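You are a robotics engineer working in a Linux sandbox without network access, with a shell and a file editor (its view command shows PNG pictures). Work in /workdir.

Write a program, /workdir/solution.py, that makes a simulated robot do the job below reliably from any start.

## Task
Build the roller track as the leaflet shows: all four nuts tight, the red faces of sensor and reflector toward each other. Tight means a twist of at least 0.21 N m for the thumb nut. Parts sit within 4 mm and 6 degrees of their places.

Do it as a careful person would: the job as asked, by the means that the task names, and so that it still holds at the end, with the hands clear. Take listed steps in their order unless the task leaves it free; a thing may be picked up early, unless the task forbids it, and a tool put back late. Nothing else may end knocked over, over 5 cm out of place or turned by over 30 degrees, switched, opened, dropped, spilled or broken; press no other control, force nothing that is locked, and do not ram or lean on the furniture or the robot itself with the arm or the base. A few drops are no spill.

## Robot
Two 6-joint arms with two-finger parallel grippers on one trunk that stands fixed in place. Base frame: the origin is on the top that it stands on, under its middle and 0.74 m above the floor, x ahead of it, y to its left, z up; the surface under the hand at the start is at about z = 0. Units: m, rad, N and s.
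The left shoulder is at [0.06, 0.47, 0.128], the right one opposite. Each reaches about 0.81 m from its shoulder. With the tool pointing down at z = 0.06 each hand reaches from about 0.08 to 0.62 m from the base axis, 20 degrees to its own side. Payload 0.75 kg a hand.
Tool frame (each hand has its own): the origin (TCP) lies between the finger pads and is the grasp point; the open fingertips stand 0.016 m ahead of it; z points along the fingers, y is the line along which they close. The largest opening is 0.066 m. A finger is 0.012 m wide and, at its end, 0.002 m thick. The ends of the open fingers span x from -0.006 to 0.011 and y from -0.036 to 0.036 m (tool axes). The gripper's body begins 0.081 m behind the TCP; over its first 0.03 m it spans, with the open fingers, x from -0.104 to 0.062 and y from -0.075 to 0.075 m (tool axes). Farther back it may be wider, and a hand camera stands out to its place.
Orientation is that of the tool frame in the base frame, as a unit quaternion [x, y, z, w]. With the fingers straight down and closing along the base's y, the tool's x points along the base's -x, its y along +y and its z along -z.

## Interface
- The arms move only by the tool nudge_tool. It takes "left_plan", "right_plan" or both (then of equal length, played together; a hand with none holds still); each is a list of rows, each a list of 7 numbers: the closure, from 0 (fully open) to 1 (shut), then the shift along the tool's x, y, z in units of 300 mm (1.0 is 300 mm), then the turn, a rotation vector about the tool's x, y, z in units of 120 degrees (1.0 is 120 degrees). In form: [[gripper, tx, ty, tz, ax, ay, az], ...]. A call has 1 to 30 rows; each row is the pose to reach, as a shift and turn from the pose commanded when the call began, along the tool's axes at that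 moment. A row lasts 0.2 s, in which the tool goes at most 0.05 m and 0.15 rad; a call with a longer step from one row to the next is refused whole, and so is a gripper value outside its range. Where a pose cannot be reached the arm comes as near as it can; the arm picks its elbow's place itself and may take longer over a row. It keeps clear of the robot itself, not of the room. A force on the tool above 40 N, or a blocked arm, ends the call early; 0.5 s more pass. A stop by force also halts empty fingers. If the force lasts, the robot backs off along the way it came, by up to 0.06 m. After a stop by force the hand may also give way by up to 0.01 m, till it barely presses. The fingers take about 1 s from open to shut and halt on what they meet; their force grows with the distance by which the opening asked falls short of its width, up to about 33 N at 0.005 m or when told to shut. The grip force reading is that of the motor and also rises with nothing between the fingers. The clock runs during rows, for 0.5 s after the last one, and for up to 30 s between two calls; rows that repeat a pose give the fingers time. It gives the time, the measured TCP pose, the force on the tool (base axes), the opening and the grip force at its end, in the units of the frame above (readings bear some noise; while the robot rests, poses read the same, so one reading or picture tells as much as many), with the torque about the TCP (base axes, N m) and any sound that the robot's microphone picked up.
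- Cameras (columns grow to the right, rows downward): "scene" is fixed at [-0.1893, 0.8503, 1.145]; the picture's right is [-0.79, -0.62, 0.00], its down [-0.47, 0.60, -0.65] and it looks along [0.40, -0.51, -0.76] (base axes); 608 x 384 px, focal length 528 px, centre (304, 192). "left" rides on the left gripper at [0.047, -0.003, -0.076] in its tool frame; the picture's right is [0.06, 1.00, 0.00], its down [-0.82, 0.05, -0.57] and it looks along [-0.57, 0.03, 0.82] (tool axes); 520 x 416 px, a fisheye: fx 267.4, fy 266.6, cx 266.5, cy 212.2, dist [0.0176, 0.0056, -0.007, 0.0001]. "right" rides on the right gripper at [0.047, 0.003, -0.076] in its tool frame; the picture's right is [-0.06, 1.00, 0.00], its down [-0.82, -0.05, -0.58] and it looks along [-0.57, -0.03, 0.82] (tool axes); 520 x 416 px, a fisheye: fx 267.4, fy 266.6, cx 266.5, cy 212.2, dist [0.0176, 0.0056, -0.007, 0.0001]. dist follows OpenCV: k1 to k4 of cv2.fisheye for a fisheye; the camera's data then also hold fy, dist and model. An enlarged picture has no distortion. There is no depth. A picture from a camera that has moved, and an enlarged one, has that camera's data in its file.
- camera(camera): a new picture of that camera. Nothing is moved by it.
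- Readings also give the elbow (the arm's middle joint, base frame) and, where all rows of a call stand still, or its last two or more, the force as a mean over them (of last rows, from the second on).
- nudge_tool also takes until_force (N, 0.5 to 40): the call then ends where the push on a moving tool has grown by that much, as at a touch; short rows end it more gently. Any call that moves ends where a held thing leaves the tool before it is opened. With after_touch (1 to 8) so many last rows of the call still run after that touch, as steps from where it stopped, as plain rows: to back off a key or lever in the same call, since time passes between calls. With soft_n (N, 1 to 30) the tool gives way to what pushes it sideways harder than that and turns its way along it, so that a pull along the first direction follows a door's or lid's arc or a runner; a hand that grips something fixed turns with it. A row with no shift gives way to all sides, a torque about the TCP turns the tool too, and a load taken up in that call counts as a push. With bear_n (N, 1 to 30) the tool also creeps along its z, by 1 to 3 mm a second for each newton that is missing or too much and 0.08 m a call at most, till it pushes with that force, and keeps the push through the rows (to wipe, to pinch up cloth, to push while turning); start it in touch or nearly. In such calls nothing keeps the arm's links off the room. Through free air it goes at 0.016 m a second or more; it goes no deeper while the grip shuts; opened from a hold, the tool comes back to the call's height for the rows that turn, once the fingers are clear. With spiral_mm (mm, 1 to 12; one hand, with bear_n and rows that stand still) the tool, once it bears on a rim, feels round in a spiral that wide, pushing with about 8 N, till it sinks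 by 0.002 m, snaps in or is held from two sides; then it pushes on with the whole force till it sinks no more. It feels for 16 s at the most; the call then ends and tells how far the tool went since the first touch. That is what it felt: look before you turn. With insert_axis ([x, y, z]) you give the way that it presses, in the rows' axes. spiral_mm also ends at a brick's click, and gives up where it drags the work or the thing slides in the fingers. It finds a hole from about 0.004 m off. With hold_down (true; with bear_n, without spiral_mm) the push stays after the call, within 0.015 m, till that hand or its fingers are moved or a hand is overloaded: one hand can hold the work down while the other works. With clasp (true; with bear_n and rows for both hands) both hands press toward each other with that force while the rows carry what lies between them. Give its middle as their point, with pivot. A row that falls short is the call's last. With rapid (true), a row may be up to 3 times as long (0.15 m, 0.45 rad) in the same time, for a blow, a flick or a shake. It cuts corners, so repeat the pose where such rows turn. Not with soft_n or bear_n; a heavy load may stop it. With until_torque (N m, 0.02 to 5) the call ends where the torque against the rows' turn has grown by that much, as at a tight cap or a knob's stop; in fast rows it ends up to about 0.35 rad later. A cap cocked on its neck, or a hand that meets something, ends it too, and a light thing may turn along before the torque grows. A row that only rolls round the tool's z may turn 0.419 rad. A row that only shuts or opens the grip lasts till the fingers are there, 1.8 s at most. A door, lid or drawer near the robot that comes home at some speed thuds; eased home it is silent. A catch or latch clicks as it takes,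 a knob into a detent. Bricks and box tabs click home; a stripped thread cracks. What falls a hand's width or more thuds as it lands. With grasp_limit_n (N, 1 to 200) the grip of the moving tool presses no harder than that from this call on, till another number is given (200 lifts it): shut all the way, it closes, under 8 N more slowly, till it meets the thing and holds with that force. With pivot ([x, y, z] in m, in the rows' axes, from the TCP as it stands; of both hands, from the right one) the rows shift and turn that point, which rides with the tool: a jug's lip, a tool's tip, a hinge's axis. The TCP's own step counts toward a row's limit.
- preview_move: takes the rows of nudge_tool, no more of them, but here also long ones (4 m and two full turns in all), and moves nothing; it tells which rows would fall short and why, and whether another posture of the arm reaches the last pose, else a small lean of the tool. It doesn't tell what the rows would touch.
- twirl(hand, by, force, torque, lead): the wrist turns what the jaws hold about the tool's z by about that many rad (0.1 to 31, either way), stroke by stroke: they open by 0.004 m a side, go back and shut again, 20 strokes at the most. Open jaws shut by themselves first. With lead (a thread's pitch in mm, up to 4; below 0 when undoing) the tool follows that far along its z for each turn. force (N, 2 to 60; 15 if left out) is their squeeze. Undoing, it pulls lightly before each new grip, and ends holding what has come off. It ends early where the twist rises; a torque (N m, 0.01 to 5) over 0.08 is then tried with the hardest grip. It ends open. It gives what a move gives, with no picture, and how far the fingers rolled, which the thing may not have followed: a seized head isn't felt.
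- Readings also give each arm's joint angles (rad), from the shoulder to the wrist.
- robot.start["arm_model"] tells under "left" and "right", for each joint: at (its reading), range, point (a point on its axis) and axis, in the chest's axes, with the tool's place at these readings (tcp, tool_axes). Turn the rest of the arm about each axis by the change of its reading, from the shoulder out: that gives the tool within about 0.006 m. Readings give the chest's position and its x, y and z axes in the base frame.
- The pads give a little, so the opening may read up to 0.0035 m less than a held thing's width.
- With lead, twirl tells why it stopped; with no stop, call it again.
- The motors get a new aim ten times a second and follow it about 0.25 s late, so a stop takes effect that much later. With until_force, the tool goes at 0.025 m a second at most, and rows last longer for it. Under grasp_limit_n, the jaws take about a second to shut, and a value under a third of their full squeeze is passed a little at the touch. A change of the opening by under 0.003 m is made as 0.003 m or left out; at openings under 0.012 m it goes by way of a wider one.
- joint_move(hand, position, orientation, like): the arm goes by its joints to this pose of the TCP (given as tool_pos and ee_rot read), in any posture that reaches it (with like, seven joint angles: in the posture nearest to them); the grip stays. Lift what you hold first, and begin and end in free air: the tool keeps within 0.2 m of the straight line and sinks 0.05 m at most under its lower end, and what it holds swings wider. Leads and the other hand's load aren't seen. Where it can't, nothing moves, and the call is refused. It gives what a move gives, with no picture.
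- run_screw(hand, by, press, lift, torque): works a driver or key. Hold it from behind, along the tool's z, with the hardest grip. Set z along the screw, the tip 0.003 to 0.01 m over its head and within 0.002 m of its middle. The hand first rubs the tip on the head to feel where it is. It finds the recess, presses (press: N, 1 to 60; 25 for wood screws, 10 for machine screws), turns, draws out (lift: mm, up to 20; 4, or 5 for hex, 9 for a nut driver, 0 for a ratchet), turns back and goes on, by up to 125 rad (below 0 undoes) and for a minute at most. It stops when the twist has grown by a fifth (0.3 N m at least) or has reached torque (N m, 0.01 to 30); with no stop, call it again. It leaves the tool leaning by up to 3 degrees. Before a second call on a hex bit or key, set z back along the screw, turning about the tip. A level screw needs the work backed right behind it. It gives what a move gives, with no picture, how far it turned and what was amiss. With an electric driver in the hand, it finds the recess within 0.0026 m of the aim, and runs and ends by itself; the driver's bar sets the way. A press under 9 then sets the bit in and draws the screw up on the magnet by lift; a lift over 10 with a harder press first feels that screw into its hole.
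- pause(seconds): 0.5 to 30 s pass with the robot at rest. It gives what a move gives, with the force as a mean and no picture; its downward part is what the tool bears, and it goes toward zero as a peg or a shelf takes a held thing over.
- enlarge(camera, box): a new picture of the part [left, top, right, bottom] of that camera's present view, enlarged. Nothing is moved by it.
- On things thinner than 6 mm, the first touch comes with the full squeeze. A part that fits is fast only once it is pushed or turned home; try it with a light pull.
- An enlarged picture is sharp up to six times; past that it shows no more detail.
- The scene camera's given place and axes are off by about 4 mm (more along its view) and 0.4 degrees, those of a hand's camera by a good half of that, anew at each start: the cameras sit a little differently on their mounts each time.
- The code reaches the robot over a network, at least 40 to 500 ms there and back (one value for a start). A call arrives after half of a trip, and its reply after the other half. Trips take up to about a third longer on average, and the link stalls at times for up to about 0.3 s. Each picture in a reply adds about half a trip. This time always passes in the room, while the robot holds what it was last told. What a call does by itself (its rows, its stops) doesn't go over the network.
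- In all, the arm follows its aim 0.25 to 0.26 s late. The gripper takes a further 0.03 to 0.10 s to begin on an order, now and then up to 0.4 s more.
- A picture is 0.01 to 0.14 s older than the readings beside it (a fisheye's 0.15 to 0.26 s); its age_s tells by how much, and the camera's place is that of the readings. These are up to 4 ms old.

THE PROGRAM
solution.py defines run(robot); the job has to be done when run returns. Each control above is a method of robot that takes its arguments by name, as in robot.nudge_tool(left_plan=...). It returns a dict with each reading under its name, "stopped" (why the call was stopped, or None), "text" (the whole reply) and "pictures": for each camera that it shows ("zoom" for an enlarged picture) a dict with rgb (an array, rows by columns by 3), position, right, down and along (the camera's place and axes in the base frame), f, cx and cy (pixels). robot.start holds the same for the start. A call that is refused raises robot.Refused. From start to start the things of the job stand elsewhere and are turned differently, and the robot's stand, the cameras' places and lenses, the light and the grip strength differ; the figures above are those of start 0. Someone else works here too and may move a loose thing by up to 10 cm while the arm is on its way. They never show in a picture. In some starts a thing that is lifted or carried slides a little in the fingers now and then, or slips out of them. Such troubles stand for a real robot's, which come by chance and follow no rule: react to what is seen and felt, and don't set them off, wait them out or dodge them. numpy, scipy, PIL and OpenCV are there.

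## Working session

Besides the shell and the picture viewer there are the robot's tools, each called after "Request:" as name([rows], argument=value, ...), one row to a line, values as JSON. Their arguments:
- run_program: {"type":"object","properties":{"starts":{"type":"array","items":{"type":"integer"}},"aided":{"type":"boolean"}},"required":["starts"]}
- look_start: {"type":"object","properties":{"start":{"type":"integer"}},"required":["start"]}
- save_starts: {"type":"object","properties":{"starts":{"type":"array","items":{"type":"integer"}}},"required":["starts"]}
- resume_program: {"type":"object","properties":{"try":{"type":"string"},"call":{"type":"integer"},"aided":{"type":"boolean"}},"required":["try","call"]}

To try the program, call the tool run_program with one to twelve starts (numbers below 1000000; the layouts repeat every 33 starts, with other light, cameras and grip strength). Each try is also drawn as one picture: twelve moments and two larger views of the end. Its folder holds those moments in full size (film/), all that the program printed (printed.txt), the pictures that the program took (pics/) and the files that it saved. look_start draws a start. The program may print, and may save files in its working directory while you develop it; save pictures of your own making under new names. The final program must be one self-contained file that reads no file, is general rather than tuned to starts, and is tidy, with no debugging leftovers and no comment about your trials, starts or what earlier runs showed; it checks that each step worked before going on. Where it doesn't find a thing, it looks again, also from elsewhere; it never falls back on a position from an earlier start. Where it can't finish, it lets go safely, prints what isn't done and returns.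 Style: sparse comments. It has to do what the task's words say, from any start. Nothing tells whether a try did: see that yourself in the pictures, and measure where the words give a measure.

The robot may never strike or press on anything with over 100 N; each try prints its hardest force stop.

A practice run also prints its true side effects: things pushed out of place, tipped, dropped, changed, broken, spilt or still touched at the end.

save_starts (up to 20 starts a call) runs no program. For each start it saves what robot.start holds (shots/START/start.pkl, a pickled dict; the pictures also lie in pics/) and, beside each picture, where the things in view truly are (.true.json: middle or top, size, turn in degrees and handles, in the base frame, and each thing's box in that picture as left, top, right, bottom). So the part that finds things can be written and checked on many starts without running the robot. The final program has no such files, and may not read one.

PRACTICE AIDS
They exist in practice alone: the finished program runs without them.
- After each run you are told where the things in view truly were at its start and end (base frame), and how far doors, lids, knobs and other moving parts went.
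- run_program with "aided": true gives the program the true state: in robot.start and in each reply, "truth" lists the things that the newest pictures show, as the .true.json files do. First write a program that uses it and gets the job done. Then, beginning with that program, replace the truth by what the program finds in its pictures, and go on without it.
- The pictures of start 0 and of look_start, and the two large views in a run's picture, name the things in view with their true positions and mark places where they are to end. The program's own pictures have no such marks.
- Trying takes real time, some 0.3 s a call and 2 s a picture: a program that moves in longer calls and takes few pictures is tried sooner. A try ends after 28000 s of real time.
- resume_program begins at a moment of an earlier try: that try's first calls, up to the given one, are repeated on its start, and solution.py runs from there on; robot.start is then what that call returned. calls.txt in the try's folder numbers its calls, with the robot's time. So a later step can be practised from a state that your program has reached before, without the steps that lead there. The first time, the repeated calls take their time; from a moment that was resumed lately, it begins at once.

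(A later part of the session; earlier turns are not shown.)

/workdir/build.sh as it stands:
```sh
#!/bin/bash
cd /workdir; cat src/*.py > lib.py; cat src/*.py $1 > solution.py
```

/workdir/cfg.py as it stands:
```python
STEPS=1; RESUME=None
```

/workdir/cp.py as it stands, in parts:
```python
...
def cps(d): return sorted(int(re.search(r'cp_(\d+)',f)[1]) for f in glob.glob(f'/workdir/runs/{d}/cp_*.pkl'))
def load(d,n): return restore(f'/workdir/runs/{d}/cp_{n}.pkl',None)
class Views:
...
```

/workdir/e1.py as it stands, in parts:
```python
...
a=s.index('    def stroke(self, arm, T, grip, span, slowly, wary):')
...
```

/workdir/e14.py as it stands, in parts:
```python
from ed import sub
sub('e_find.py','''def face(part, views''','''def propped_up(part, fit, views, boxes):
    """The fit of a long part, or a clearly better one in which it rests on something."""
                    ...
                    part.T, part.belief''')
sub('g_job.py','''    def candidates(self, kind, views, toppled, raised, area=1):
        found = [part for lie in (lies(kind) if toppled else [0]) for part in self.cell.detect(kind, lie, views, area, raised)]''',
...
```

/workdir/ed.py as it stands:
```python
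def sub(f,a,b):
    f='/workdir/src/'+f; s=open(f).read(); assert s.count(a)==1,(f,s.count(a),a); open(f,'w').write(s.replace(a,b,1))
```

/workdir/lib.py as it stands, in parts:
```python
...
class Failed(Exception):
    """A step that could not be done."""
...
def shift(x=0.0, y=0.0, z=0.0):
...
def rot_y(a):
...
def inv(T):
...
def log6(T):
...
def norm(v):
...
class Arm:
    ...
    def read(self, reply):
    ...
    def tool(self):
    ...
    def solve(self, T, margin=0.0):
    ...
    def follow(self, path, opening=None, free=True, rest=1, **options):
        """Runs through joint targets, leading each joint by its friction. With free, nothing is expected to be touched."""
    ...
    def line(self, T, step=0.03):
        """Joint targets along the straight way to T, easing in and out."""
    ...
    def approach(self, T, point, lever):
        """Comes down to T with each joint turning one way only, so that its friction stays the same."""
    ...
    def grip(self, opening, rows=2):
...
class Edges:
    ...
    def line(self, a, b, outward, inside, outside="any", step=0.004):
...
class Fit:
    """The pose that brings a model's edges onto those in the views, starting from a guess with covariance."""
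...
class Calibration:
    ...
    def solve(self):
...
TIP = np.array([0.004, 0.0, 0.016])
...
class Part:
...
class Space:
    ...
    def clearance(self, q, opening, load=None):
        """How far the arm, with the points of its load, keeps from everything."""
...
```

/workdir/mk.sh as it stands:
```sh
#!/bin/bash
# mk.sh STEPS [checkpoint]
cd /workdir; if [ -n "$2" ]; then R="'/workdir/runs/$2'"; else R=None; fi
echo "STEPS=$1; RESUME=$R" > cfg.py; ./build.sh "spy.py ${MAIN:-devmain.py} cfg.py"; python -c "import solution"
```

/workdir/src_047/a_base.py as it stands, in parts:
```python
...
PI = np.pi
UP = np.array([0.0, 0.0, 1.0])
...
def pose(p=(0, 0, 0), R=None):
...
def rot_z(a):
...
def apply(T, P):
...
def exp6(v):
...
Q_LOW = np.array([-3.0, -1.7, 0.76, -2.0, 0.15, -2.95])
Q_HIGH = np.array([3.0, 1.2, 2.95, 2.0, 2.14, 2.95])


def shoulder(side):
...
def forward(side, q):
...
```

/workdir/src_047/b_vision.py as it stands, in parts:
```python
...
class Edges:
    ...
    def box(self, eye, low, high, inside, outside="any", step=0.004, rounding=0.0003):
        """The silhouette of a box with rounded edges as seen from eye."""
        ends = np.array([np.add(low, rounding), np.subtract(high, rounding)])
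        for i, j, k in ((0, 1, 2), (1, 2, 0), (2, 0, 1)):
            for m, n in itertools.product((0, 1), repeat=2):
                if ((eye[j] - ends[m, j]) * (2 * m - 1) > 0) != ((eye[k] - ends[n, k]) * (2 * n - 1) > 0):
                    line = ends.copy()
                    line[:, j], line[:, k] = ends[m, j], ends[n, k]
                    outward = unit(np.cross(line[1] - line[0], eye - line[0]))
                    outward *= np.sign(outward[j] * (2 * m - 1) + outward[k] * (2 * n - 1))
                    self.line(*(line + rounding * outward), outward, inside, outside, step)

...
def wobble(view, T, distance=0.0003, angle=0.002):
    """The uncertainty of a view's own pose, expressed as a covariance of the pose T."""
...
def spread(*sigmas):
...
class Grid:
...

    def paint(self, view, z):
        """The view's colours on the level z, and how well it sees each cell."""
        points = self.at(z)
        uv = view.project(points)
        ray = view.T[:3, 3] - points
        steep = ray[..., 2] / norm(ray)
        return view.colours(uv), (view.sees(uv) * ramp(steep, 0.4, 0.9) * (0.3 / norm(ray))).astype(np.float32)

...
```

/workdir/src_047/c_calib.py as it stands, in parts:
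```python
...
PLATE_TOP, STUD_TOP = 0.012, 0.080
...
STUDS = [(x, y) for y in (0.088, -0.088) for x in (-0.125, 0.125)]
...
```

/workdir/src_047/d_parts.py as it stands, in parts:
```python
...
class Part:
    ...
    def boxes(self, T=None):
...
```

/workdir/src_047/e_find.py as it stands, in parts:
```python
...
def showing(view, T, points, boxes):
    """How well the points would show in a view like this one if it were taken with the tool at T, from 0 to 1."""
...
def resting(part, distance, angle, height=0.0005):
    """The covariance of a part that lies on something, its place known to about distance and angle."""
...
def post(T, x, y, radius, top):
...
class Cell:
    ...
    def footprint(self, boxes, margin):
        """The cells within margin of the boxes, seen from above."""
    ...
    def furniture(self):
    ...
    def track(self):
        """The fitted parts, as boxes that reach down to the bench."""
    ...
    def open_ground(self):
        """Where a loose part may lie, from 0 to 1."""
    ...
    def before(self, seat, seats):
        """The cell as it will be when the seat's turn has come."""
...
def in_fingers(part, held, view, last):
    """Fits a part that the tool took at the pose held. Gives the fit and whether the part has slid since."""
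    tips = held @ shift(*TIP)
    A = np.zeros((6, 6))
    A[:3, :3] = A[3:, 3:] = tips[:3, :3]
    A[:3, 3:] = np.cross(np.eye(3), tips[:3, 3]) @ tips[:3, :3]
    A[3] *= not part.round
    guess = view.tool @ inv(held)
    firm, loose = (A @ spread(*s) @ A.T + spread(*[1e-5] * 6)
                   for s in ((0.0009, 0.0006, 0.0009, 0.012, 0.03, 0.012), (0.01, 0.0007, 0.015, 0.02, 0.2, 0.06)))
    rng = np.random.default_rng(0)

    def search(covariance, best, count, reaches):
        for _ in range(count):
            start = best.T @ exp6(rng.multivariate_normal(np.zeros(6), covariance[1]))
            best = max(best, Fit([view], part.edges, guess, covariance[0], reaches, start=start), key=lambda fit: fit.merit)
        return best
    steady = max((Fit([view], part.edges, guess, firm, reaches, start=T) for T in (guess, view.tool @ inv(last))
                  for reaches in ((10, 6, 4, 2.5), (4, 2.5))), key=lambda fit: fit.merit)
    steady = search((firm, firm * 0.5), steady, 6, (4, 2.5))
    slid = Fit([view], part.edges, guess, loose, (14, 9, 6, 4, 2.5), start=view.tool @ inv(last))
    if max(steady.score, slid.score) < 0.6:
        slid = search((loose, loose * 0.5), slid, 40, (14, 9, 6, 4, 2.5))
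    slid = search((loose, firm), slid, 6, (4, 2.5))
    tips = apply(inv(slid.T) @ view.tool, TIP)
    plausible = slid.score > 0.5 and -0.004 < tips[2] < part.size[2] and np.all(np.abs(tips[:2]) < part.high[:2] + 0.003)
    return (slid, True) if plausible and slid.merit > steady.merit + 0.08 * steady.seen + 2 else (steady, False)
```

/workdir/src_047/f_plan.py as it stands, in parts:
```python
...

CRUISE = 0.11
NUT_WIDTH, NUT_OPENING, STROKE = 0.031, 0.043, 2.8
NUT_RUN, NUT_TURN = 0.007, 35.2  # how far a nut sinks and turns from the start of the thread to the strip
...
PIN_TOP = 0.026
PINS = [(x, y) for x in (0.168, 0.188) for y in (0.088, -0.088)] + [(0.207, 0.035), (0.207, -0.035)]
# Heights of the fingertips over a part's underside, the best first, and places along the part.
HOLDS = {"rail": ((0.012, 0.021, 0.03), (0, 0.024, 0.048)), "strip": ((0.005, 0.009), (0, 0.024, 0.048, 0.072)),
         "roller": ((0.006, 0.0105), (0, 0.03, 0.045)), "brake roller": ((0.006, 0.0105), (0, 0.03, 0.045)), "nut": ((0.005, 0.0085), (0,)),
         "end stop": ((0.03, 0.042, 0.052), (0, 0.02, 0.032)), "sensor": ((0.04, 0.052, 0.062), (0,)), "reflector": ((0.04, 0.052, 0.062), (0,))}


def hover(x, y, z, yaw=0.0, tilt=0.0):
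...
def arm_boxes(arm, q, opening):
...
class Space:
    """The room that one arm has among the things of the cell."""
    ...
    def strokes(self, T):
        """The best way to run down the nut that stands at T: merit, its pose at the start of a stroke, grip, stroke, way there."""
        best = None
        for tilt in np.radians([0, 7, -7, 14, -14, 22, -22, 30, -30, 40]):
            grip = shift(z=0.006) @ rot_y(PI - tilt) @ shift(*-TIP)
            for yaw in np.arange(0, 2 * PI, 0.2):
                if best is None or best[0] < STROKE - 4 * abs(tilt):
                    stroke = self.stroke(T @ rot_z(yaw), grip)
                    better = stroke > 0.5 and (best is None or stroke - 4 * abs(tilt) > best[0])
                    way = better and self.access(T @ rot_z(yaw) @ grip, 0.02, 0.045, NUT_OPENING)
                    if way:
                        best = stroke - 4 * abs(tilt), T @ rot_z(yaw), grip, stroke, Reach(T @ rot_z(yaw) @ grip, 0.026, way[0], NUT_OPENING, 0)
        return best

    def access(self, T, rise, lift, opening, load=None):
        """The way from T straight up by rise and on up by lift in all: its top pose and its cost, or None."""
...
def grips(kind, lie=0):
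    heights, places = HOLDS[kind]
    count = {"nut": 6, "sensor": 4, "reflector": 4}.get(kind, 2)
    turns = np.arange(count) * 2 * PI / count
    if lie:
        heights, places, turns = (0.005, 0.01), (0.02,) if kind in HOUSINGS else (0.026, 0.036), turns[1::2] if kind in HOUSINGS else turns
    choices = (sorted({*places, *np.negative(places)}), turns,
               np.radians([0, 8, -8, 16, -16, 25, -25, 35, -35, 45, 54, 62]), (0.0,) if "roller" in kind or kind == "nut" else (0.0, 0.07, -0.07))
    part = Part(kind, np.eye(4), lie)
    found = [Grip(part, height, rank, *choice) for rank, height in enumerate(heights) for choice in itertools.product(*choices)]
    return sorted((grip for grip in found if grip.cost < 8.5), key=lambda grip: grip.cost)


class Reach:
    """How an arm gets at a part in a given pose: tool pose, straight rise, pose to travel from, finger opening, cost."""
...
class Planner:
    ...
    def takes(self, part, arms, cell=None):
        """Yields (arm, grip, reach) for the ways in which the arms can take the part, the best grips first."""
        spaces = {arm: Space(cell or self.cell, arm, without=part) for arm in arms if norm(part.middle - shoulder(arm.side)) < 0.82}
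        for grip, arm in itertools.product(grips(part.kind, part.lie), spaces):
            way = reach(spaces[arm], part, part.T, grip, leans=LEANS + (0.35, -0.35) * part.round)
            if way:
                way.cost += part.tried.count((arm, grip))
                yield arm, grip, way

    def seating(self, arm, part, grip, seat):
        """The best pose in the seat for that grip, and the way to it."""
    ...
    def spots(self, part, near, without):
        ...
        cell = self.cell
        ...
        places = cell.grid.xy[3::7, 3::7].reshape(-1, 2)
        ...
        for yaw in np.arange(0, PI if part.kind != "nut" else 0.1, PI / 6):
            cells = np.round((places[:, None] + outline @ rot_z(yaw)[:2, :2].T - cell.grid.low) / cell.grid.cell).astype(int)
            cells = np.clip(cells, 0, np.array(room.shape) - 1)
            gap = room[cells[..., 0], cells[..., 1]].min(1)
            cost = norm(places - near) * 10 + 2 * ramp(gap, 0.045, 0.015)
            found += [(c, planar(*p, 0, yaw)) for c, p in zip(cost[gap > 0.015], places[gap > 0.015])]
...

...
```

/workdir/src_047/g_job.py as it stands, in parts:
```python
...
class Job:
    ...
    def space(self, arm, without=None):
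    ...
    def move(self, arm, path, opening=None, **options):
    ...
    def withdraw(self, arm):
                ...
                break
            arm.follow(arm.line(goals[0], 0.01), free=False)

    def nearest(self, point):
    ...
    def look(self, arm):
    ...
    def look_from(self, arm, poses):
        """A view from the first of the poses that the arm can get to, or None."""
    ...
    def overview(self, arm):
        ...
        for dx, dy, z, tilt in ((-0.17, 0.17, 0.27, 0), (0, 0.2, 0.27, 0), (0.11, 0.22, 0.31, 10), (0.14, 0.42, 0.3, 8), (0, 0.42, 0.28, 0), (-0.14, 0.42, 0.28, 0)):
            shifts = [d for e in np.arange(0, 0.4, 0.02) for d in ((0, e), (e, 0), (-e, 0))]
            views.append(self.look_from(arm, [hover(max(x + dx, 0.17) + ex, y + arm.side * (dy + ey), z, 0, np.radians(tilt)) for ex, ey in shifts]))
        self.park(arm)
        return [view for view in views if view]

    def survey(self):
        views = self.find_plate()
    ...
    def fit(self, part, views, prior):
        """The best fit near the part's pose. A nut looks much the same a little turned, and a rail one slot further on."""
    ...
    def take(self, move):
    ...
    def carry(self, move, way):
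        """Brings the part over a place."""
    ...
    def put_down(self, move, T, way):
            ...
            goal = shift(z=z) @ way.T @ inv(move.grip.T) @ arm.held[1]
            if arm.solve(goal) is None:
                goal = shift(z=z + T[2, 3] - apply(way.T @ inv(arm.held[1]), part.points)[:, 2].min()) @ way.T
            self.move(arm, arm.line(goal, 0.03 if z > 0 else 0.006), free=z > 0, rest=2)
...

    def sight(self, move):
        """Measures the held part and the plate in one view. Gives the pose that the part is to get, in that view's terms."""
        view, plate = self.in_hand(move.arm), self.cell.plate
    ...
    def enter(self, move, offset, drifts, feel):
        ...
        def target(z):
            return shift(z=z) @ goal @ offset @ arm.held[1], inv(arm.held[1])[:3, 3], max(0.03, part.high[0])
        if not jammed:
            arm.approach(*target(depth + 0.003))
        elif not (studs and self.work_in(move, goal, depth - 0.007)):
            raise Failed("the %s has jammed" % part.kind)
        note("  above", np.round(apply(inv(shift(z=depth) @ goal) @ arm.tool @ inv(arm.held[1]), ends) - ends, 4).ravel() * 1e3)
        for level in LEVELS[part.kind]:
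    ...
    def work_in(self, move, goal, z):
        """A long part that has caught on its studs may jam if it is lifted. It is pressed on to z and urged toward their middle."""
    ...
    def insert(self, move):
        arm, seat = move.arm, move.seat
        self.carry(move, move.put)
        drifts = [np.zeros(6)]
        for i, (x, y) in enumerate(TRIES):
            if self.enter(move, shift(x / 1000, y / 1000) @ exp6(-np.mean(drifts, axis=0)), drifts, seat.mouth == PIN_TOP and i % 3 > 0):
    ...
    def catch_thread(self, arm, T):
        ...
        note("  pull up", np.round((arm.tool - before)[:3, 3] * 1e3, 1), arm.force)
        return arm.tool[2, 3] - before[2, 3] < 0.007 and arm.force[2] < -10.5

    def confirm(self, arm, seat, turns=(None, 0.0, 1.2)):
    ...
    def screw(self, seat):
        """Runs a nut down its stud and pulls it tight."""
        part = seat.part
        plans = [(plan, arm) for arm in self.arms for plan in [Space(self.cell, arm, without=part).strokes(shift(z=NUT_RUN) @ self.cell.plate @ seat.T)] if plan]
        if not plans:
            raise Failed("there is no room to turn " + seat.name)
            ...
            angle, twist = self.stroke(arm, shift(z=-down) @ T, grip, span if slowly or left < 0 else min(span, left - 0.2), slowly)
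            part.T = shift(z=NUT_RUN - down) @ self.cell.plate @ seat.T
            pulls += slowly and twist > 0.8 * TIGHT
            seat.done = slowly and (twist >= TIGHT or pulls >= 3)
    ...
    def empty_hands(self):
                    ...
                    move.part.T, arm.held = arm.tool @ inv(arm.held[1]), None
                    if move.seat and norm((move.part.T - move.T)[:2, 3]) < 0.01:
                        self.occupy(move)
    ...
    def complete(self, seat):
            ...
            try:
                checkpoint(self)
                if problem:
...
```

```bash
cd /workdir && cat > e15.py <<'E'
from ed import sub
sub('g_job.py','''            arm.follow(arm.line(goals[0], 0.01), free=False)
''','''            arm.follow(arm.line(goals[0], 0.01), free=not arm.held)
''')
sub('g_job.py','''        return arm.tool[2, 3] - before[2, 3] < 0.007 and arm.force[2] < -10.5
''','''        return arm.force[2] < (-10.5 if arm.tool[2, 3] - before[2, 3] < 0.007 else -15)
''')
sub('g_job.py','''norm((move.part.T - move.T)[:2, 3]) < 0.01:''','''norm((move.part.T - move.T)[:2, 3]) < 0.02:''')
sub('g_job.py','''        if not jammed:
            arm.approach(*target(depth + 0.003))
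        elif not (studs and self.work_in(move, goal, depth - 0.007)):
            raise Failed("the %s has jammed" % part.kind)
''','''        if jammed and not (studs and self.work_in(move, goal, depth - 0.007)):
            raise Failed("the %s has jammed" % part.kind)
        if norm(log6(inv(move.grip.T) @ arm.held[1])[3:]) > 0.45:
            raise Failed("the %s has turned in the fingers" % part.kind)
        if not jammed and arm.approach(*target(depth + 0.003)):
            return False
''')
sub('g_job.py','''            if arm.solve(goal) is None:
                goal = shift(z=z + T''','''            q = arm.solve(goal)
            if q is None or self.space(arm).clearance(q, arm.opening) < -0.003:
                goal = shift(z=z + T''')
sub('e_find.py','''    slid = search((loose, firm), slid, 6, (4, 2.5))
''','''    if part.kind == "nut" and max(steady.score, slid.score) < 0.4:  # it may have turned far between the pads
        starts = (view.tool @ shift(*TIP) @ rot_y(a) @ inv(tips) for a in (-0.9, -0.75, -0.6, -0.45, 0.45, 0.6, 0.75, 0.9))
        slid = max(slid, *(Fit([view], part.edges, guess, loose, (9, 6, 4, 2.5), start=T) for T in starts), key=lambda fit: fit.merit)
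    slid = search((loose, firm), slid, 6, (4, 2.5))
''')
E
python e15.py && ./mk.sh 1 && cat > t120.py <<'E'
exec(open('cp.py').read())
cases={'047_start76':[867,870,876,881,887,892,903,916,932,935],'039_start35':[615,617,774,785],'039_start38':[799,810],'039_start44':[465,467],'045_start63':[860,871,893],'047_start71':[506],'047_start79':[467],'042_start57':[758]}
for d,ns in cases.items():
    c=[x for x in cps(d) if x<=ns[0]][-1]
    job=load(d,c); V=Views(d,job)
    for n in ns:
        v=V[n]; kind,held,lie=v.r['held']
        f0,sl=in_fingers(Part('nut',np.eye(4)),held,v,held)
        print(d,n,'%.2f/%.0f'%(f0.score,f0.merit),sl,log6(held@inv(v.tool)@f0.T)*1e3)
    del V
E
timeout 550 python t120.py
```

```text
047_start76 867 0.16/-2 False [ 0.17   0.034 -0.125 -0.205  2.34  -0.017]
047_start76 870 0.54/10 True [   4.064   -0.243   -3.03     1.226 -637.208   14.897]
047_start76 876 0.50/9 True [   3.737   -0.283   -3.424    0.765 -611.06     4.808]
047_start76 881 0.55/11 True [   3.698   -0.414   -2.965    4.889 -636.122   15.495]
047_start76 887 0.57/12 True [   3.926   -0.324   -3.064    3.122 -629.729   10.289]
047_start76 892 0.55/10 True [   4.346   -0.39    -2.825    3.31  -643.792   14.39 ]
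047_start76 903 0.54/11 True [   4.101   -0.329   -2.751    4.156 -617.51     4.729]
047_start76 916 0.35/8 False [-0.012  0.192  0.282 -0.59  -0.896 -0.644]
047_start76 932 0.46/13 False [ 0.353 -0.097  0.129 -0.794  3.67   0.088]
047_start76 935 0.53/15 False [ 0.503 -0.304 -0.213 -0.103  2.461  0.339]
039_start35 615 0.29/4 False [ 0.14  -0.276  0.212  0.388  1.213  1.227]
039_start35 617 0.26/3 False [ 0.165 -0.36   0.29  -0.529  0.714  1.127]
039_start35 774 0.18/-1 False [-0.106  0.069  0.023  0.301 -6.035 -0.439]
039_start35 785 0.23/1 False [-0.232  0.156  0.08  -0.638 -3.286 -0.466]
039_start38 799 0.30/5 False [-0.444  0.087 -0.016  0.41  -1.934 -0.471]
039_start38 810 0.27/3 False [ 0.05   0.171  0.022 -0.626  1.214 -0.023]
039_start44 465 0.21/0 False [ 0.462  0.201  0.072  0.101 -0.287 -0.405]
039_start44 467 0.14/-3 False [ 0.293 -0.014  0.143  0.255 -0.03  -0.827]
045_start63 860 0.29/4 False [-0.249  0.165 -0.091  0.229 -5.804 -0.859]
045_start63 871 0.26/2 False [ 0.382  0.133  0.134  1.097 -5.9   -0.742]
045_start63 893 0.28/3 False [ 0.247  0.266 -0.027  0.22  -7.214 -0.726]
047_start71 506 0.14/-3 False [-0.154  0.001 -0.118 -0.386 -0.626  0.486]
047_start79 467 0.34/7 False [-0.292 -0.095 -0.105  0.115 -0.63   0.098]
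042_start57 758 0.23/1 False [ 0.27  -0.025  0.14   0.987  0.248 -0.27 ]
```

```bash
cd /workdir && cat > e16.py <<'E'
from ed import sub
sub('g_job.py','''        if norm(log6(inv(move.grip.T) @ arm.held[1])[3:]) > 0.45:
            raise Failed("the %s has turned in the fingers" % part.kind)
''','''        self.check_grip(move)
''')
sub('g_job.py','''        arm, seat = move.arm, move.seat
        self.carry(move, move.put)
''','''        arm, seat = move.arm, move.seat
        self.check_grip(move)
        self.carry(move, move.put)
''')
sub('g_job.py','''    def sight(self, move):
''','''    def check_grip(self, move):
        if norm(log6(inv(move.grip.T) @ move.arm.held[1])[3:]) > 0.45:
            raise Failed("the %s has turned in the fingers" % move.part.kind)

    def sight(self, move):
''')
E
python e16.py
cat > final.py <<'E'
"""src -> final solution (notes and checkpoints removed)"""
import ast,glob,re,sys
text=''.join(open(f).read() for f in sorted(glob.glob('/workdir/src/*.py')))
drop=set()
for node in ast.walk(ast.parse(text)):
    if isinstance(node,ast.Expr) and isinstance(node.value,ast.Call) and getattr(node.value.func,'id',None) in('note','checkpoint'):
        drop|=set(range(node.lineno,node.end_lineno+1))
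    if isinstance(node,ast.FunctionDef) and node.name=='note': drop|=set(range(node.lineno,node.end_lineno+3))
out=''.join(l for i,l in enumerate(text.splitlines(True),1) if i not in drop)
out=re.sub(r'\n+(\n# -{10,})',r'\n\n\1',out).rstrip()+'\n'
open(sys.argv[1],'w').write(out)
tree=ast.parse(out)
# unused locals / names
for fn in ast.walk(tree):
    if isinstance(fn,ast.FunctionDef):
        st={n.id for n in ast.walk(fn) if isinstance(n,ast.Name) and isinstance(n.ctx,ast.Store)}|{a.arg for a in fn.args.args}
        ld={n.id for n in ast.walk(fn) if isinstance(n,ast.Name) and isinstance(n.ctx,ast.Load)}
        if st-ld-{'_','self'}: print('unused in',fn.name,st-ld-{'_','self'})
words=re.findall(r'\w+',out)
import collections; c=collections.Counter(words)
for node in ast.walk(tree):
    if isinstance(node,(ast.FunctionDef,ast.ClassDef)) and c[node.name]<2 and not node.name.startswith('__'): print('never used',node.name)
for node in tree.body:
    if isinstance(node,ast.Assign):
        for n in ast.walk(node):
            if isinstance(n,ast.Name) and isinstance(n.ctx,ast.Store) and c[n.id]<2: print('unused constant',n.id)
st={n.attr for n in ast.walk(tree) if isinstance(n,ast.Attribute) and isinstance(n.ctx,ast.Store)}
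ld={n.attr for n in ast.walk(tree) if isinstance(n,ast.Attribute) and isinstance(n.ctx,ast.Load)}
print('attributes never read',st-ld)
L=[len(l) for l in out.split('\n')]
print(len(L),'lines;',{w:sum(x>w for x in L) for w in(120,130,140,150,160)})
E
python final.py /tmp/final.py; awk 'length>140{print FILENAME":"FNR": "$0}' src/*.py | grep -v "note(" | cut -c5-260
```

```text
unused in red_shown {'boxes'}
unused in box {'i'}
unused in enter {'drifts'}
attributes never read set()
2293 lines; {120: 120, 130: 62, 140: 28, 150: 9, 160: 5}
a_base.py:184:             plan = [[self.closure, *(log6(start @ forward(self.side, q)) / ([0.3] * 3 + [2 * PI / 3] * 3)).tolist()] for q in rows[k:k + 30]]
c_calib.py:8:     [(-64.2, 9.2), (-77.5, 9.2), (-77.5, -8.8), (-73.6, -8.8), (-73.6, -2.1), (-64.3, -2.1), (-64.3, 0.8), (-73.6, 0.8), (-73.6, 6.3), (-64.2, 6.3)],
c_calib.py:12:     [(-26.2, 9.2), (-21.4, -8.8), (-17, -8.8), (-13.8, 4.6), (-10.6, -8.8), (-6, -8.8), (-1.3, 9.2), (-5.2, 9.2), (-8.2, -4.2), (-11.4, 9.2), (-15.8, 9.2), (-19.2, -4.6), (-22.2, 9.2)],
d_parts.py:9: HOLES = {"rail": (0.125, 0.005), "strip": (0.125, 0.005), "end stop": (0.035, 0.00375), "sensor": (0.01, 0.00375), "reflector": (0.01, 0.00375)}
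d_parts.py:94:         corners = np.array([(0.0045, y - 0.002, z), (0.0045, y - 0.014, z), (-0.0045, y - 0.014, z), (-0.0045, y - 0.002, z)]) + [slot, 0, 0]
e_find.py:159:         frame = [(-a, a, -b, b, -1.0), (-a, a, b, b + 0.015, 0.3), (-a, a, -b - 0.015, -b, 0.3), (a, a + 0.015, -b, b, 0.2), (-a - 0.015, -a, -b, b, 0.2)]
e_find.py:173:             cv2.fillConvexPoly(mask, cv2.convexHull(np.round((corners[:, :2] - self.grid.low) / self.grid.cell).astype(np.int32)[:, ::-1].copy()), 1)
e_find.py:233:         mask = self.footprint(self.track(), 0.04) & ~self.footprint(self.boxes() * ("roller" in kind), 0.0) if raised else self.open_ground()
f_plan.py:12:          "end stop": ((0.03, 0.042, 0.052), (0, 0.02, 0.032)), "sensor": ((0.04, 0.052, 0.062), (0,)), "reflector": ((0.04, 0.052, 0.062), (0,))}
f_plan.py:63:         self.boxes = cell.furniture() + [(shift(z=ground - 2), -big, big), (shift(y=cell.side - 2.03), -big, big), (shift(cell.wall + 2), -big, big)]
f_plan.py:64:         self.boxes += [post(cell.plate, x, y, 0.004, STUD_TOP) for x, y in STUDS] + [post(cell.plate, x, y, 0.003, PIN_TOP) for x, y in PINS]
f_plan.py:74:         cells = np.clip(np.round((points[:, :2] - self.cell.grid.low) / self.cell.grid.cell).astype(int), 0, np.array(self.cell.room.shape) - 1)
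f_plan.py:91:         return all(self.clearance(q0 + (q1 - q0) * t, opening, load) > margin for t in sorted(np.arange(1, n) / n, key=lambda t: abs(t - 0.5)))
f_plan.py:137:                         best = stroke - 4 * abs(tilt), T @ rot_z(yaw), grip, stroke, Reach(T @ rot_z(yaw) @ grip, 0.026, way[0], NUT_OPENING, 0)
f_plan.py:173:         self.cost = (tilt / 0.45) ** 2 + 25 * abs(lean) + rank * (0.7 if part.size[2] > 0.035 else 2 if part.kind == "nut" else 4) + across * (not part.lie)
f_plan.py:192:                np.radians([0, 8, -8, 16, -16, 25, -25, 35, -35, 45, 54, 62]), (0.0,) if "roller" in kind or kind == "nut" else (0.0, 0.07, -0.07))
f_plan.py:331:             options = ((grip, self.seating(arm, part, grip, seat)) for grip in grips(part.kind) if norm(goal[:3, 3] - shoulder(arm.side)) < 0.82)
g_job.py:4: LEVELS = {"rail": (0.007, 0.018, 0.04, 0.08), "strip": (0.007, 0.017, 0.08), "roller": (0.007, 0.017, 0.08), "brake roller": (0.007, 0.017, 0.08),
g_job.py:6: TRIES = ((0, 0), (0, 0), (0, 0), (1.2, 0), (-1.2, 0), (0, 0), (2.4, 0), (-2.4, 0), (0, 1.1), (0, -1.1), (1.2, 0), (-1.2, 0), (3.6, 0), (-3.6, 0), (2.4, 0), (-2.4, 0))
g_job.py:96:             need = np.prod([1 - 0.8 * showing(view, view.tool, points, boxes) for view in [*earlier, *views]] + [np.ones(len(points))], axis=0)
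g_job.py:146:         for dx, dy, z, tilt in ((-0.17, 0.17, 0.27, 0), (0, 0.2, 0.27, 0), (0.11, 0.22, 0.31, 10), (0.14, 0.42, 0.3, 8), (0, 0.42, 0.28, 0), (-0.14, 0.42, 0.28, 0)):
g_job.py:148:             views.append(self.look_from(arm, [hover(max(x + dx, 0.17) + ex, y + arm.side * (dy + ey), z, 0, np.radians(tilt)) for ex, ey in shifts]))
g_job.py:238:             moved = max((Fit(views[-1:], part.edges, part.T, wide + wobble(views[-1], part.T), (9, 6, 4, 2.5), self.cell.boxes(part), part.T @ exp6(step))
g_job.py:279:         views = [self.look_from(arm, [pose(k * (back + 0.3 * norm(back) * UP)) @ move.take.top for k in (1, 0.7, 0.4)]) if norm(back) > 0 else None]
g_job.py:487:                 near, far = self.fit(part, [view], resting(part, 0.0015, 0.01 + 0.1 * (part.kind == "nut"))), self.fit(part, [view], spread(*[0.006] * 3, 1e-3, 0.08, 0.08))
g_job.py:489:                 off = norm(apply(fit.T, part.points) - apply(seated, part.points)).max() if part.kind != "nut" else norm(fit.T[:3, 3] - seated[:3, 3])
g_job.py:534:         plans = [(plan, arm) for arm in self.arms for plan in [Space(self.cell, arm, without=part).strokes(shift(z=NUT_RUN) @ self.cell.plate @ seat.T)] if plan]
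g_job.py:589:             fit = Fit([self.look(taker)], part.edges, part.T, spread(*[0.002] * 3, *[0.02] * 3), (12, 7, 4, 2.5), arm_boxes(giver, giver.q, giver.opening))
```

```bash
cd /workdir && cat > e17.py <<'E'
from ed import sub
sub('a_base.py','''            plan = [[self.closure, *(log6(start @ forward(self.side, q)) / ([0.3] * 3 + [2 * PI / 3] * 3)).tolist()] for q in rows[k:k + 30]]
''','''            plan = [[self.closure, *(log6(start @ forward(self.side, q)) / ROW_UNITS).tolist()] for q in rows[k:k + 30]]
''')
sub('a_base.py','''Q_HIGH = np.array([3.0, 1.2, 2.95, 2.0, 2.14, 2.95])
''','''Q_HIGH = np.array([3.0, 1.2, 2.95, 2.0, 2.14, 2.95])
ROW_UNITS = np.array([0.3] * 3 + [2 * PI / 3] * 3)
''')
sub('c_calib.py','''(-64.3, 0.8), (-73.6, 0.8), (-73.6, 6.3)''','''(-64.3, 0.8),
     (-73.6, 0.8), (-73.6, 6.3)''')
sub('c_calib.py','''(-5.2, 9.2), (-8.2, -4.2)''','''(-5.2, 9.2),
     (-8.2, -4.2)''')
sub('d_parts.py','''"end stop": (0.035, 0.00375), "sensor"''','''"end stop": (0.035, 0.00375),
         "sensor"''')
sub('d_parts.py','''        corners = np.array([(0.0045, y - 0.002, z), (0.0045, y - 0.014, z), (-0.0045, y - 0.014, z), (-0.0045, y - 0.002, z)]) + [slot, 0, 0]
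''','''        corners = np.array([(0.0045, -0.002, 0), (0.0045, -0.014, 0), (-0.0045, -0.014, 0), (-0.0045, -0.002, 0)]) + [slot, y, z]
''')
sub('e_find.py','''(-a, a, -b - 0.015, -b, 0.3), (a, a + 0.015''','''(-a, a, -b - 0.015, -b, 0.3),
                 (a, a + 0.015''')
sub('e_find.py','''            cv2.fillConvexPoly(mask, cv2.convexHull(np.round((corners[:, :2] - self.grid.low) / self.grid.cell).astype(np.int32)[:, ::-1].copy()), 1)
''','''            cv2.fillConvexPoly(mask, cv2.convexHull(self.grid.index(corners)[:, ::-1].copy()), 1)
''')
sub('b_vision.py','''    def paint(self, view, z):
''','''    def index(self, points):
        return np.round((points[..., :2] - self.low) / self.cell).astype(np.int32)

    def value(self, image, points):
        """An image's values at the cells nearest to the points."""
        cells = np.clip(self.index(points), 0, np.array(image.shape) - 1)
        return image[cells[..., 0], cells[..., 1]]

    def paint(self, view, z):
''')
sub('f_plan.py','''        cells = np.clip(np.round((points[:, :2] - self.cell.grid.low) / self.cell.grid.cell).astype(int), 0, np.array(self.cell.room.shape) - 1)
        room = self.cell.room[cells[:, 0], cells[:, 1]]
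''','''        room = self.cell.grid.value(self.cell.room, points)
''')
sub('f_plan.py','''            cells = np.round((places[:, None] + outline @ rot_z(yaw)[:2, :2].T - cell.grid.low) / cell.grid.cell).astype(int)
            cells = np.clip(cells, 0, np.array(room.shape) - 1)
            gap = room[cells[..., 0], cells[..., 1]].min(1)
''','''            gap = cell.grid.value(room, places[:, None] + outline @ rot_z(yaw)[:2, :2].T).min(1)
''')
sub('e_find.py','''        mask = self.footprint(self.track(), 0.04) & ~self.footprint(self.boxes() * ("roller" in kind), 0.0) if raised else self.open_ground()
        mask = mask * self.footprint(suspect.boxes(), 0.025) if suspect else mask
''','''        if raised:
            mask = self.footprint(self.track(), 0.04) & ~self.footprint(self.boxes() if "roller" in kind else [], 0.0)
        else:
            mask = self.open_ground()
        if suspect:
            mask = mask * self.footprint(suspect.boxes(), 0.025)
''')
sub('f_plan.py','''HOLDS = {"rail": ((0.012, 0.021, 0.03), (0, 0.024, 0.048)), "strip": ((0.005, 0.009), (0, 0.024, 0.048, 0.072)),
         "roller": ((0.006, 0.0105), (0, 0.03, 0.045)), "brake roller": ((0.006, 0.0105), (0, 0.03, 0.045)), "nut": ((0.005, 0.0085), (0,)),
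         "end stop": ((0.03, 0.042, 0.052), (0, 0.02, 0.032)), "sensor": ((0.04, 0.052, 0.062), (0,)), "reflector": ((0.04, 0.052, 0.062), (0,))}
''','''HOLDS = {"rail": ((0.012, 0.021, 0.03), (0, 0.024, 0.048)), "strip": ((0.005, 0.009), (0, 0.024, 0.048, 0.072)),
         "roller": ((0.006, 0.0105), (0, 0.03, 0.045)), "brake roller": ((0.006, 0.0105), (0, 0.03, 0.045)),
         "nut": ((0.005, 0.0085), (0,)), "end stop": ((0.03, 0.042, 0.052), (0, 0.02, 0.032)),
         "sensor": ((0.04, 0.052, 0.062), (0,)), "reflector": ((0.04, 0.052, 0.062), (0,))}
''')
sub('f_plan.py','''        self.boxes = cell.furniture() + [(shift(z=ground - 2), -big, big), (shift(y=cell.side - 2.03), -big, big), (shift(cell.wall + 2), -big, big)]
        self.boxes += [post(cell.plate, x, y, 0.004, STUD_TOP) for x, y in STUDS] + [post(cell.plate, x, y, 0.003, PIN_TOP) for x, y in PINS]
''','''        bounds = shift(z=ground - 2), shift(y=cell.side - 2.03), shift(cell.wall + 2)
        self.boxes = cell.furniture() + [(T, -big, big) for T in bounds]
        self.boxes += [post(cell.plate, x, y, 0.004, STUD_TOP) for x, y in STUDS]
        self.boxes += [post(cell.plate, x, y, 0.003, PIN_TOP) for x, y in PINS]
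''')
sub('f_plan.py','''        return all(self.clearance(q0 + (q1 - q0) * t, opening, load) > margin for t in sorted(np.arange(1, n) / n, key=lambda t: abs(t - 0.5)))
''','''        shares = sorted(np.arange(1, n) / n, key=lambda t: abs(t - 0.5))
        return all(self.clearance(q0 + (q1 - q0) * t, opening, load) > margin for t in shares)
''')
sub('f_plan.py','''                    stroke = self.stroke(T @ rot_z(yaw), grip)
                    better = stroke > 0.5 and (best is None or stroke - 4 * abs(tilt) > best[0])
                    way = better and self.access(T @ rot_z(yaw) @ grip, 0.02, 0.045, NUT_OPENING)
                    if way:
                        best = stroke - 4 * abs(tilt), T @ rot_z(yaw), grip, stroke, Reach(T @ rot_z(yaw) @ grip, 0.026, way[0], NUT_OPENING, 0)
''','''                    start = T @ rot_z(yaw)
                    stroke = self.stroke(start, grip)
                    better = stroke > 0.5 and (best is None or stroke - 4 * abs(tilt) > best[0])
                    way = better and self.access(start @ grip, 0.02, 0.045, NUT_OPENING)
                    if way:
                        best = stroke - 4 * abs(tilt), start, grip, stroke, Reach(start @ grip, 0.026, way[0], NUT_OPENING, 0)
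''')
sub('f_plan.py','''        self.cost = (tilt / 0.45) ** 2 + 25 * abs(lean) + rank * (0.7 if part.size[2] > 0.035 else 2 if part.kind == "nut" else 4) + across * (not part.lie)
''','''        shallow = rank * (0.7 if part.size[2] > 0.035 else 2 if part.kind == "nut" else 4)
        self.cost = (tilt / 0.45) ** 2 + 25 * abs(lean) + shallow + across * (not part.lie)
''')
sub('f_plan.py','''    choices = (sorted({*places, *np.negative(places)}), turns,
               np.radians([0, 8, -8, 16, -16, 25, -25, 35, -35, 45, 54, 62]), (0.0,) if "roller" in kind or kind == "nut" else (0.0, 0.07, -0.07))
''','''    choices = (sorted({*places, *np.negative(places)}), turns, np.radians([0, 8, -8, 16, -16, 25, -25, 35, -35, 45, 54, 62]),
               (0.0,) if "roller" in kind or kind == "nut" else (0.0, 0.07, -0.07))
''')
sub('f_plan.py','''            options = ((grip, self.seating(arm, part, grip, seat)) for grip in grips(part.kind) if norm(goal[:3, 3] - shoulder(arm.side)) < 0.82)
''','''            within = norm(goal[:3, 3] - shoulder(arm.side)) < ARM_REACH
            options = ((grip, self.seating(arm, part, grip, seat)) for grip in grips(part.kind) if within)
''')
sub('f_plan.py','''if norm(part.middle - shoulder(arm.side)) < 0.82}''','''if norm(part.middle - shoulder(arm.side)) < ARM_REACH}''')
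sub('f_plan.py','''CRUISE = 0.11
''','''CRUISE, ARM_REACH = 0.11, 0.82
''')
sub('g_job.py','''LEVELS = {"rail": (0.007, 0.018, 0.04, 0.08), "strip": (0.007, 0.017, 0.08), "roller": (0.007, 0.017, 0.08), "brake roller": (0.007, 0.017, 0.08),
          "nut": (0.005,), "end stop": (0.007, 0.08), "sensor": (0.007, 0.08), "reflector": (0.007, 0.08)}
TRIES = ((0, 0), (0, 0), (0, 0), (1.2, 0), (-1.2, 0), (0, 0), (2.4, 0), (-2.4, 0), (0, 1.1), (0, -1.1), (1.2, 0), (-1.2, 0), (3.6, 0), (-3.6, 0), (2.4, 0), (-2.4, 0))
''','''LEVELS = {"rail": (0.007, 0.018, 0.04, 0.08), "strip": (0.007, 0.017, 0.08), "roller": (0.007, 0.017, 0.08),
          "brake roller": (0.007, 0.017, 0.08), "nut": (0.005,), "end stop": (0.007, 0.08), "sensor": (0.007, 0.08),
          "reflector": (0.007, 0.08)}
OFFSETS = ((0, 0), (0, 0), (0, 0), (1.2, 0), (-1.2, 0), (0, 0), (2.4, 0), (-2.4, 0),
           (0, 1.1), (0, -1.1), (1.2, 0), (-1.2, 0), (3.6, 0), (-3.6, 0), (2.4, 0), (-2.4, 0))
''')
sub('g_job.py','enumerate(TRIES)','enumerate(OFFSETS)')
sub('g_job.py','''            need = np.prod([1 - 0.8 * showing(view, view.tool, points, boxes) for view in [*earlier, *views]] + [np.ones(len(points))], axis=0)
''','''            need = np.ones(len(points))
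            for view in [*earlier, *views]:
                need *= 1 - 0.8 * showing(view, view.tool, points, boxes)
''')
sub('g_job.py','''        for dx, dy, z, tilt in ((-0.17, 0.17, 0.27, 0), (0, 0.2, 0.27, 0), (0.11, 0.22, 0.31, 10), (0.14, 0.42, 0.3, 8), (0, 0.42, 0.28, 0), (-0.14, 0.42, 0.28, 0)):
            shifts = [d for e in np.arange(0, 0.4, 0.02) for d in ((0, e), (e, 0), (-e, 0))]
            views.append(self.look_from(arm, [hover(max(x + dx, 0.17) + ex, y + arm.side * (dy + ey), z, 0, np.radians(tilt)) for ex, ey in shifts]))
''','''        shifts = [d for e in np.arange(0, 0.4, 0.02) for d in ((0, e), (e, 0), (-e, 0))]
        for dx, dy, z, tilt in ((-0.17, 0.17, 0.27, 0), (0, 0.2, 0.27, 0), (0.11, 0.22, 0.31, 10),
                                (0.14, 0.42, 0.3, 8), (0, 0.42, 0.28, 0), (-0.14, 0.42, 0.28, 0)):
            poses = [hover(max(x + dx, 0.17) + ex, y + arm.side * (dy + ey), z, 0, np.radians(tilt)) for ex, ey in shifts]
            views.append(self.look_from(arm, poses))
''')
sub('g_job.py','''            moved = max((Fit(views[-1:], part.edges, part.T, wide + wobble(views[-1], part.T), (9, 6, 4, 2.5), self.cell.boxes(part), part.T @ exp6(step))
''','''            prior, boxes = wide + wobble(views[-1], part.T), self.cell.boxes(part)
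            moved = max((Fit(views[-1:], part.edges, part.T, prior, (9, 6, 4, 2.5), boxes, part.T @ exp6(step))
''')
sub('g_job.py','''        views = [self.look_from(arm, [pose(k * (back + 0.3 * norm(back) * UP)) @ move.take.top for k in (1, 0.7, 0.4)]) if norm(back) > 0 else None]
''','''        poses = [pose(k * (back + 0.3 * norm(back) * UP)) @ move.take.top for k in (1, 0.7, 0.4) if norm(back) > 0]
        views = [self.look_from(arm, poses)]
''')
sub('g_job.py','''                near, far = self.fit(part, [view], resting(part, 0.0015, 0.01 + 0.1 * (part.kind == "nut"))), self.fit(part, [view], spread(*[0.006] * 3, 1e-3, 0.08, 0.08))
                fit = far if far.merit > near.merit + 0.1 * near.seen + 2 else near
                off = norm(apply(fit.T, part.points) - apply(seated, part.points)).max() if part.kind != "nut" else norm(fit.T[:3, 3] - seated[:3, 3])
''','''                near = self.fit(part, [view], resting(part, 0.0015, 0.01 + 0.1 * (part.kind == "nut")))
                far = self.fit(part, [view], spread(*[0.006] * 3, 1e-3, 0.08, 0.08))
                fit = far if far.merit > near.merit + 0.1 * near.seen + 2 else near
                points = np.zeros((1, 3)) if part.kind == "nut" else part.points
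                off = norm(apply(fit.T, points) - apply(seated, points)).max()
''')
sub('g_job.py','''        part = seat.part
        plans = [(plan, arm) for arm in self.arms for plan in [Space(self.cell, arm, without=part).strokes(shift(z=NUT_RUN) @ self.cell.plate @ seat.T)] if plan]
''','''        part, home = seat.part, self.cell.plate @ seat.T
        plans = [(Space(self.cell, arm, without=part).strokes(shift(z=NUT_RUN) @ home), arm) for arm in self.arms]
        plans = [(plan, arm) for plan, arm in plans if plan]
''')
sub('g_job.py','''            part.T = shift(z=NUT_RUN - down) @ self.cell.plate @ seat.T
''','''            part.T = shift(z=NUT_RUN - down) @ home
''')
sub('g_job.py','''            fit = Fit([self.look(taker)], part.edges, part.T, spread(*[0.002] * 3, *[0.02] * 3), (12, 7, 4, 2.5), arm_boxes(giver, giver.q, giver.opening))
''','''            fit = Fit([self.look(taker)], part.edges, part.T, spread(*[0.002] * 3, *[0.02] * 3), (12, 7, 4, 2.5),
                      arm_boxes(giver, giver.q, giver.opening))
''')
sub('b_vision.py','''        for i, j, k in ((0, 1, 2), (1, 2, 0), (2, 0, 1)):''','''        for j, k in ((1, 2), (2, 0), (0, 1)):''')
E
python e17.py && python final.py /tmp/final.py; awk 'length>130{print FILENAME":"FNR": "$0}' src/*.py | grep -v "note(" | cut -c5-260
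```

```text
unused in red_shown {'boxes'}
unused in enter {'drifts'}
attributes never read set()
2326 lines; {120: 94, 130: 33, 140: 0, 150: 0, 160: 0}
a_base.py:90:     return np.array(list(itertools.product(*[np.linspace(a, b, int((b - a) / step) + 2) for a, b, step in np.broadcast(low, high, step)])))
a_base.py:283:         """Presses lightly downward and feels round till the held thing sinks. A stop by force ends any sideways push that is left."""
b_vision.py:104:                       [0.027, 0.03, -0.06], [0.03, 0.06, -0.075], [-0.02, 0.03, -0.08], [-0.028, 0.007, -0.06], [-0.029, 0.0055, -0.043]])
b_vision.py:307:             area = np.clip(np.minimum(x - x0, x1 - x) / self.cell + 0.5, 0, 1) * np.clip(np.minimum(y - y0, y1 - y) / self.cell + 0.5, 0, 1)
d_parts.py:127:         edges.add(centre + ROLLER_RADIUS * outward + s * body * x, np.cross(x, outward), s * x, "light" if paint == "dark" else paint)
d_parts.py:131:             edges.rod(eye, shine + s * (ROLLER_BODY + hidden_length + 0.002) * x, shine + s * 0.0925 * x, 0.0016, "light", step=0.0025)
e_find.py:18:     return [(paint, z, x, y) for paint in {"rail": ("white", "grey"), "reflector": ("white", "grey", "red")}.get(kind, LOOKS[kind][0][:1])]
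e_find.py:23:     return [(-length, length, -0.8 * width, 0.8 * width, 1.0), (-length, length, b, b + rim, -0.3), (-length, length, -b - rim, -b, -0.3),
e_find.py:61:     others = (Fit([view], part.edges, fit.T @ shift(s * d), prior, (6, 2.5), boxes) for d in np.arange(0.01, 0.106, 0.005) for s in (1, -1))
e_find.py:208:         supports = [(self.plate, PLATE_LOW, PLATE_HIGH)] + self.cradle_boxes(NOTCH) + (self.track() if raised or part.round else [])
e_find.py:232:         """Candidates on the bench or on the track, or just round a suspect: patches of the right colour, fitted with the part's edges."""
e_find.py:284:         cell.parts = self.parts + [Part(other.kind, self.plate @ other.T) for other in seats[:seats.index(seat)] if not other.part]
e_find.py:313:         slid = max(slid, *(Fit([view], part.edges, guess, loose, (9, 6, 4, 2.5), start=T) for T in starts), key=lambda fit: fit.merit)
f_plan.py:49:     boxes = [beam(root, elbow, 0.05), beam(elbow, wrist, 0.045), (T, np.array([-0.045, -0.045, -HAND]), np.array([0.045, 0.045, -0.1]))]
f_plan.py:63:         ground = np.clip(without.T[2, 3], -0.006, 0) if without else 0  # far from the plate, the part tells the bench's level best
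f_plan.py:78:         return (np.minimum(gaps, np.maximum(room, points[:, 2] - np.interp(room, (-0.025, -0.012), (0.095, 0.062)))) - radii).min()
f_plan.py:87:         links = np.r_[np.linspace(root, elbow, 7)[3:], np.linspace(elbow, wrist, 9)[1:], np.linspace(wrist, apply(T, [0, 0, -0.13]), 3)[1:]]
f_plan.py:105:             q = q0 + (q1 - q0) * t + rng.normal(size=6) * width * [0.4, 0.4, 0.4, 0.2, 0.4, 1.5] + np.array([0, -0.3, 0, 0, 0, 0]) * width
f_plan.py:130:         """The best way to run down the nut that stands at T: merit, its pose at the start of a stroke, grip, stroke, way there."""
f_plan.py:195:         heights, places, turns = (0.005, 0.01), (0.02,) if kind in HOUSINGS else (0.026, 0.036), turns[1::2] if kind in HOUSINGS else turns
f_plan.py:253:     found += [Seat("brake roller" if i == 3 else "roller", planar(x, 0, AXLE - ROLLER_RADIUS, PI / 2), RAIL_TOP, "roller %d" % (i + 1))
f_plan.py:266:         self.arm, self.part, self.grip, self.take, self.T, self.put, self.cost, self.seat = arm, part, grip, take, T, put, cost, seat
f_plan.py:279:         spaces = {arm: Space(cell or self.cell, arm, without=part) for arm in arms if norm(part.middle - shoulder(arm.side)) < ARM_REACH}
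f_plan.py:341:             floor = min(grip.cost + way.cost for _, grip, way in takes[first]) + min(grip.cost + cost for grip, cost in ends[second])
f_plan.py:348:                     onward = next((grip.cost + cost + way.cost for grip, cost in sorted(ends[second], key=lambda e: e[0].cost + e[1])[:6]
g_job.py:192:         """Adds the missing parts that the views show, the clearest first. Doubtful ones, and all that are found again, get a close look."""
g_job.py:266:             poses = [planar(*part.T[:2, 3], 0, yaw_of(part.T) + side * PI / 2 + turn) @ hover(-distance - part.lie * 0.02, 0, z, 0, tilt)
g_job.py:267:                      for tilt in (0, 0.3, 0.6) for turn in (0, 0.6, -0.6) for side in sides for z in (0.13 - 0.03 * (part.lie > 0), 0.17)]
g_job.py:410:         """A long part that has caught on its studs may jam if it is lifted. It is pressed on to z and urged toward their middle."""
g_job.py:446:             if self.enter(move, shift(x / 1000, y / 1000) @ exp6(-np.mean(drifts, axis=0)), drifts, seat.mouth == PIN_TOP and i % 3 > 0):
g_job.py:457:         """Presses a strip home. If it hangs on the end of a roller, it is lifted and brought down along the studs' inner sides."""
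g_job.py:492:                 view = self.look_from(arm, [planar(*seated[:2, 3], 0, a) @ hover(-back, 0, 0.17, 0, tilt) for tilt in (0, 0.3, 0.6)
g_job.py:567:             angle, twist = self.stroke(arm, shift(z=-down) @ T, grip, span if slowly or left < 0 else min(span, left - 0.2), slowly)
```

```bash
cd /workdir && rm -rf src_048 && cp -r src src_048 && ./mk.sh 1; timeout 400 python t105.py 047_start72 2>&1 | tail -5
```

```text
047_start72 17s missing [] extra [] low ['rol 0.63', 'rol 0.58', 'rol 0.49'] unfaced [] asked 1
```

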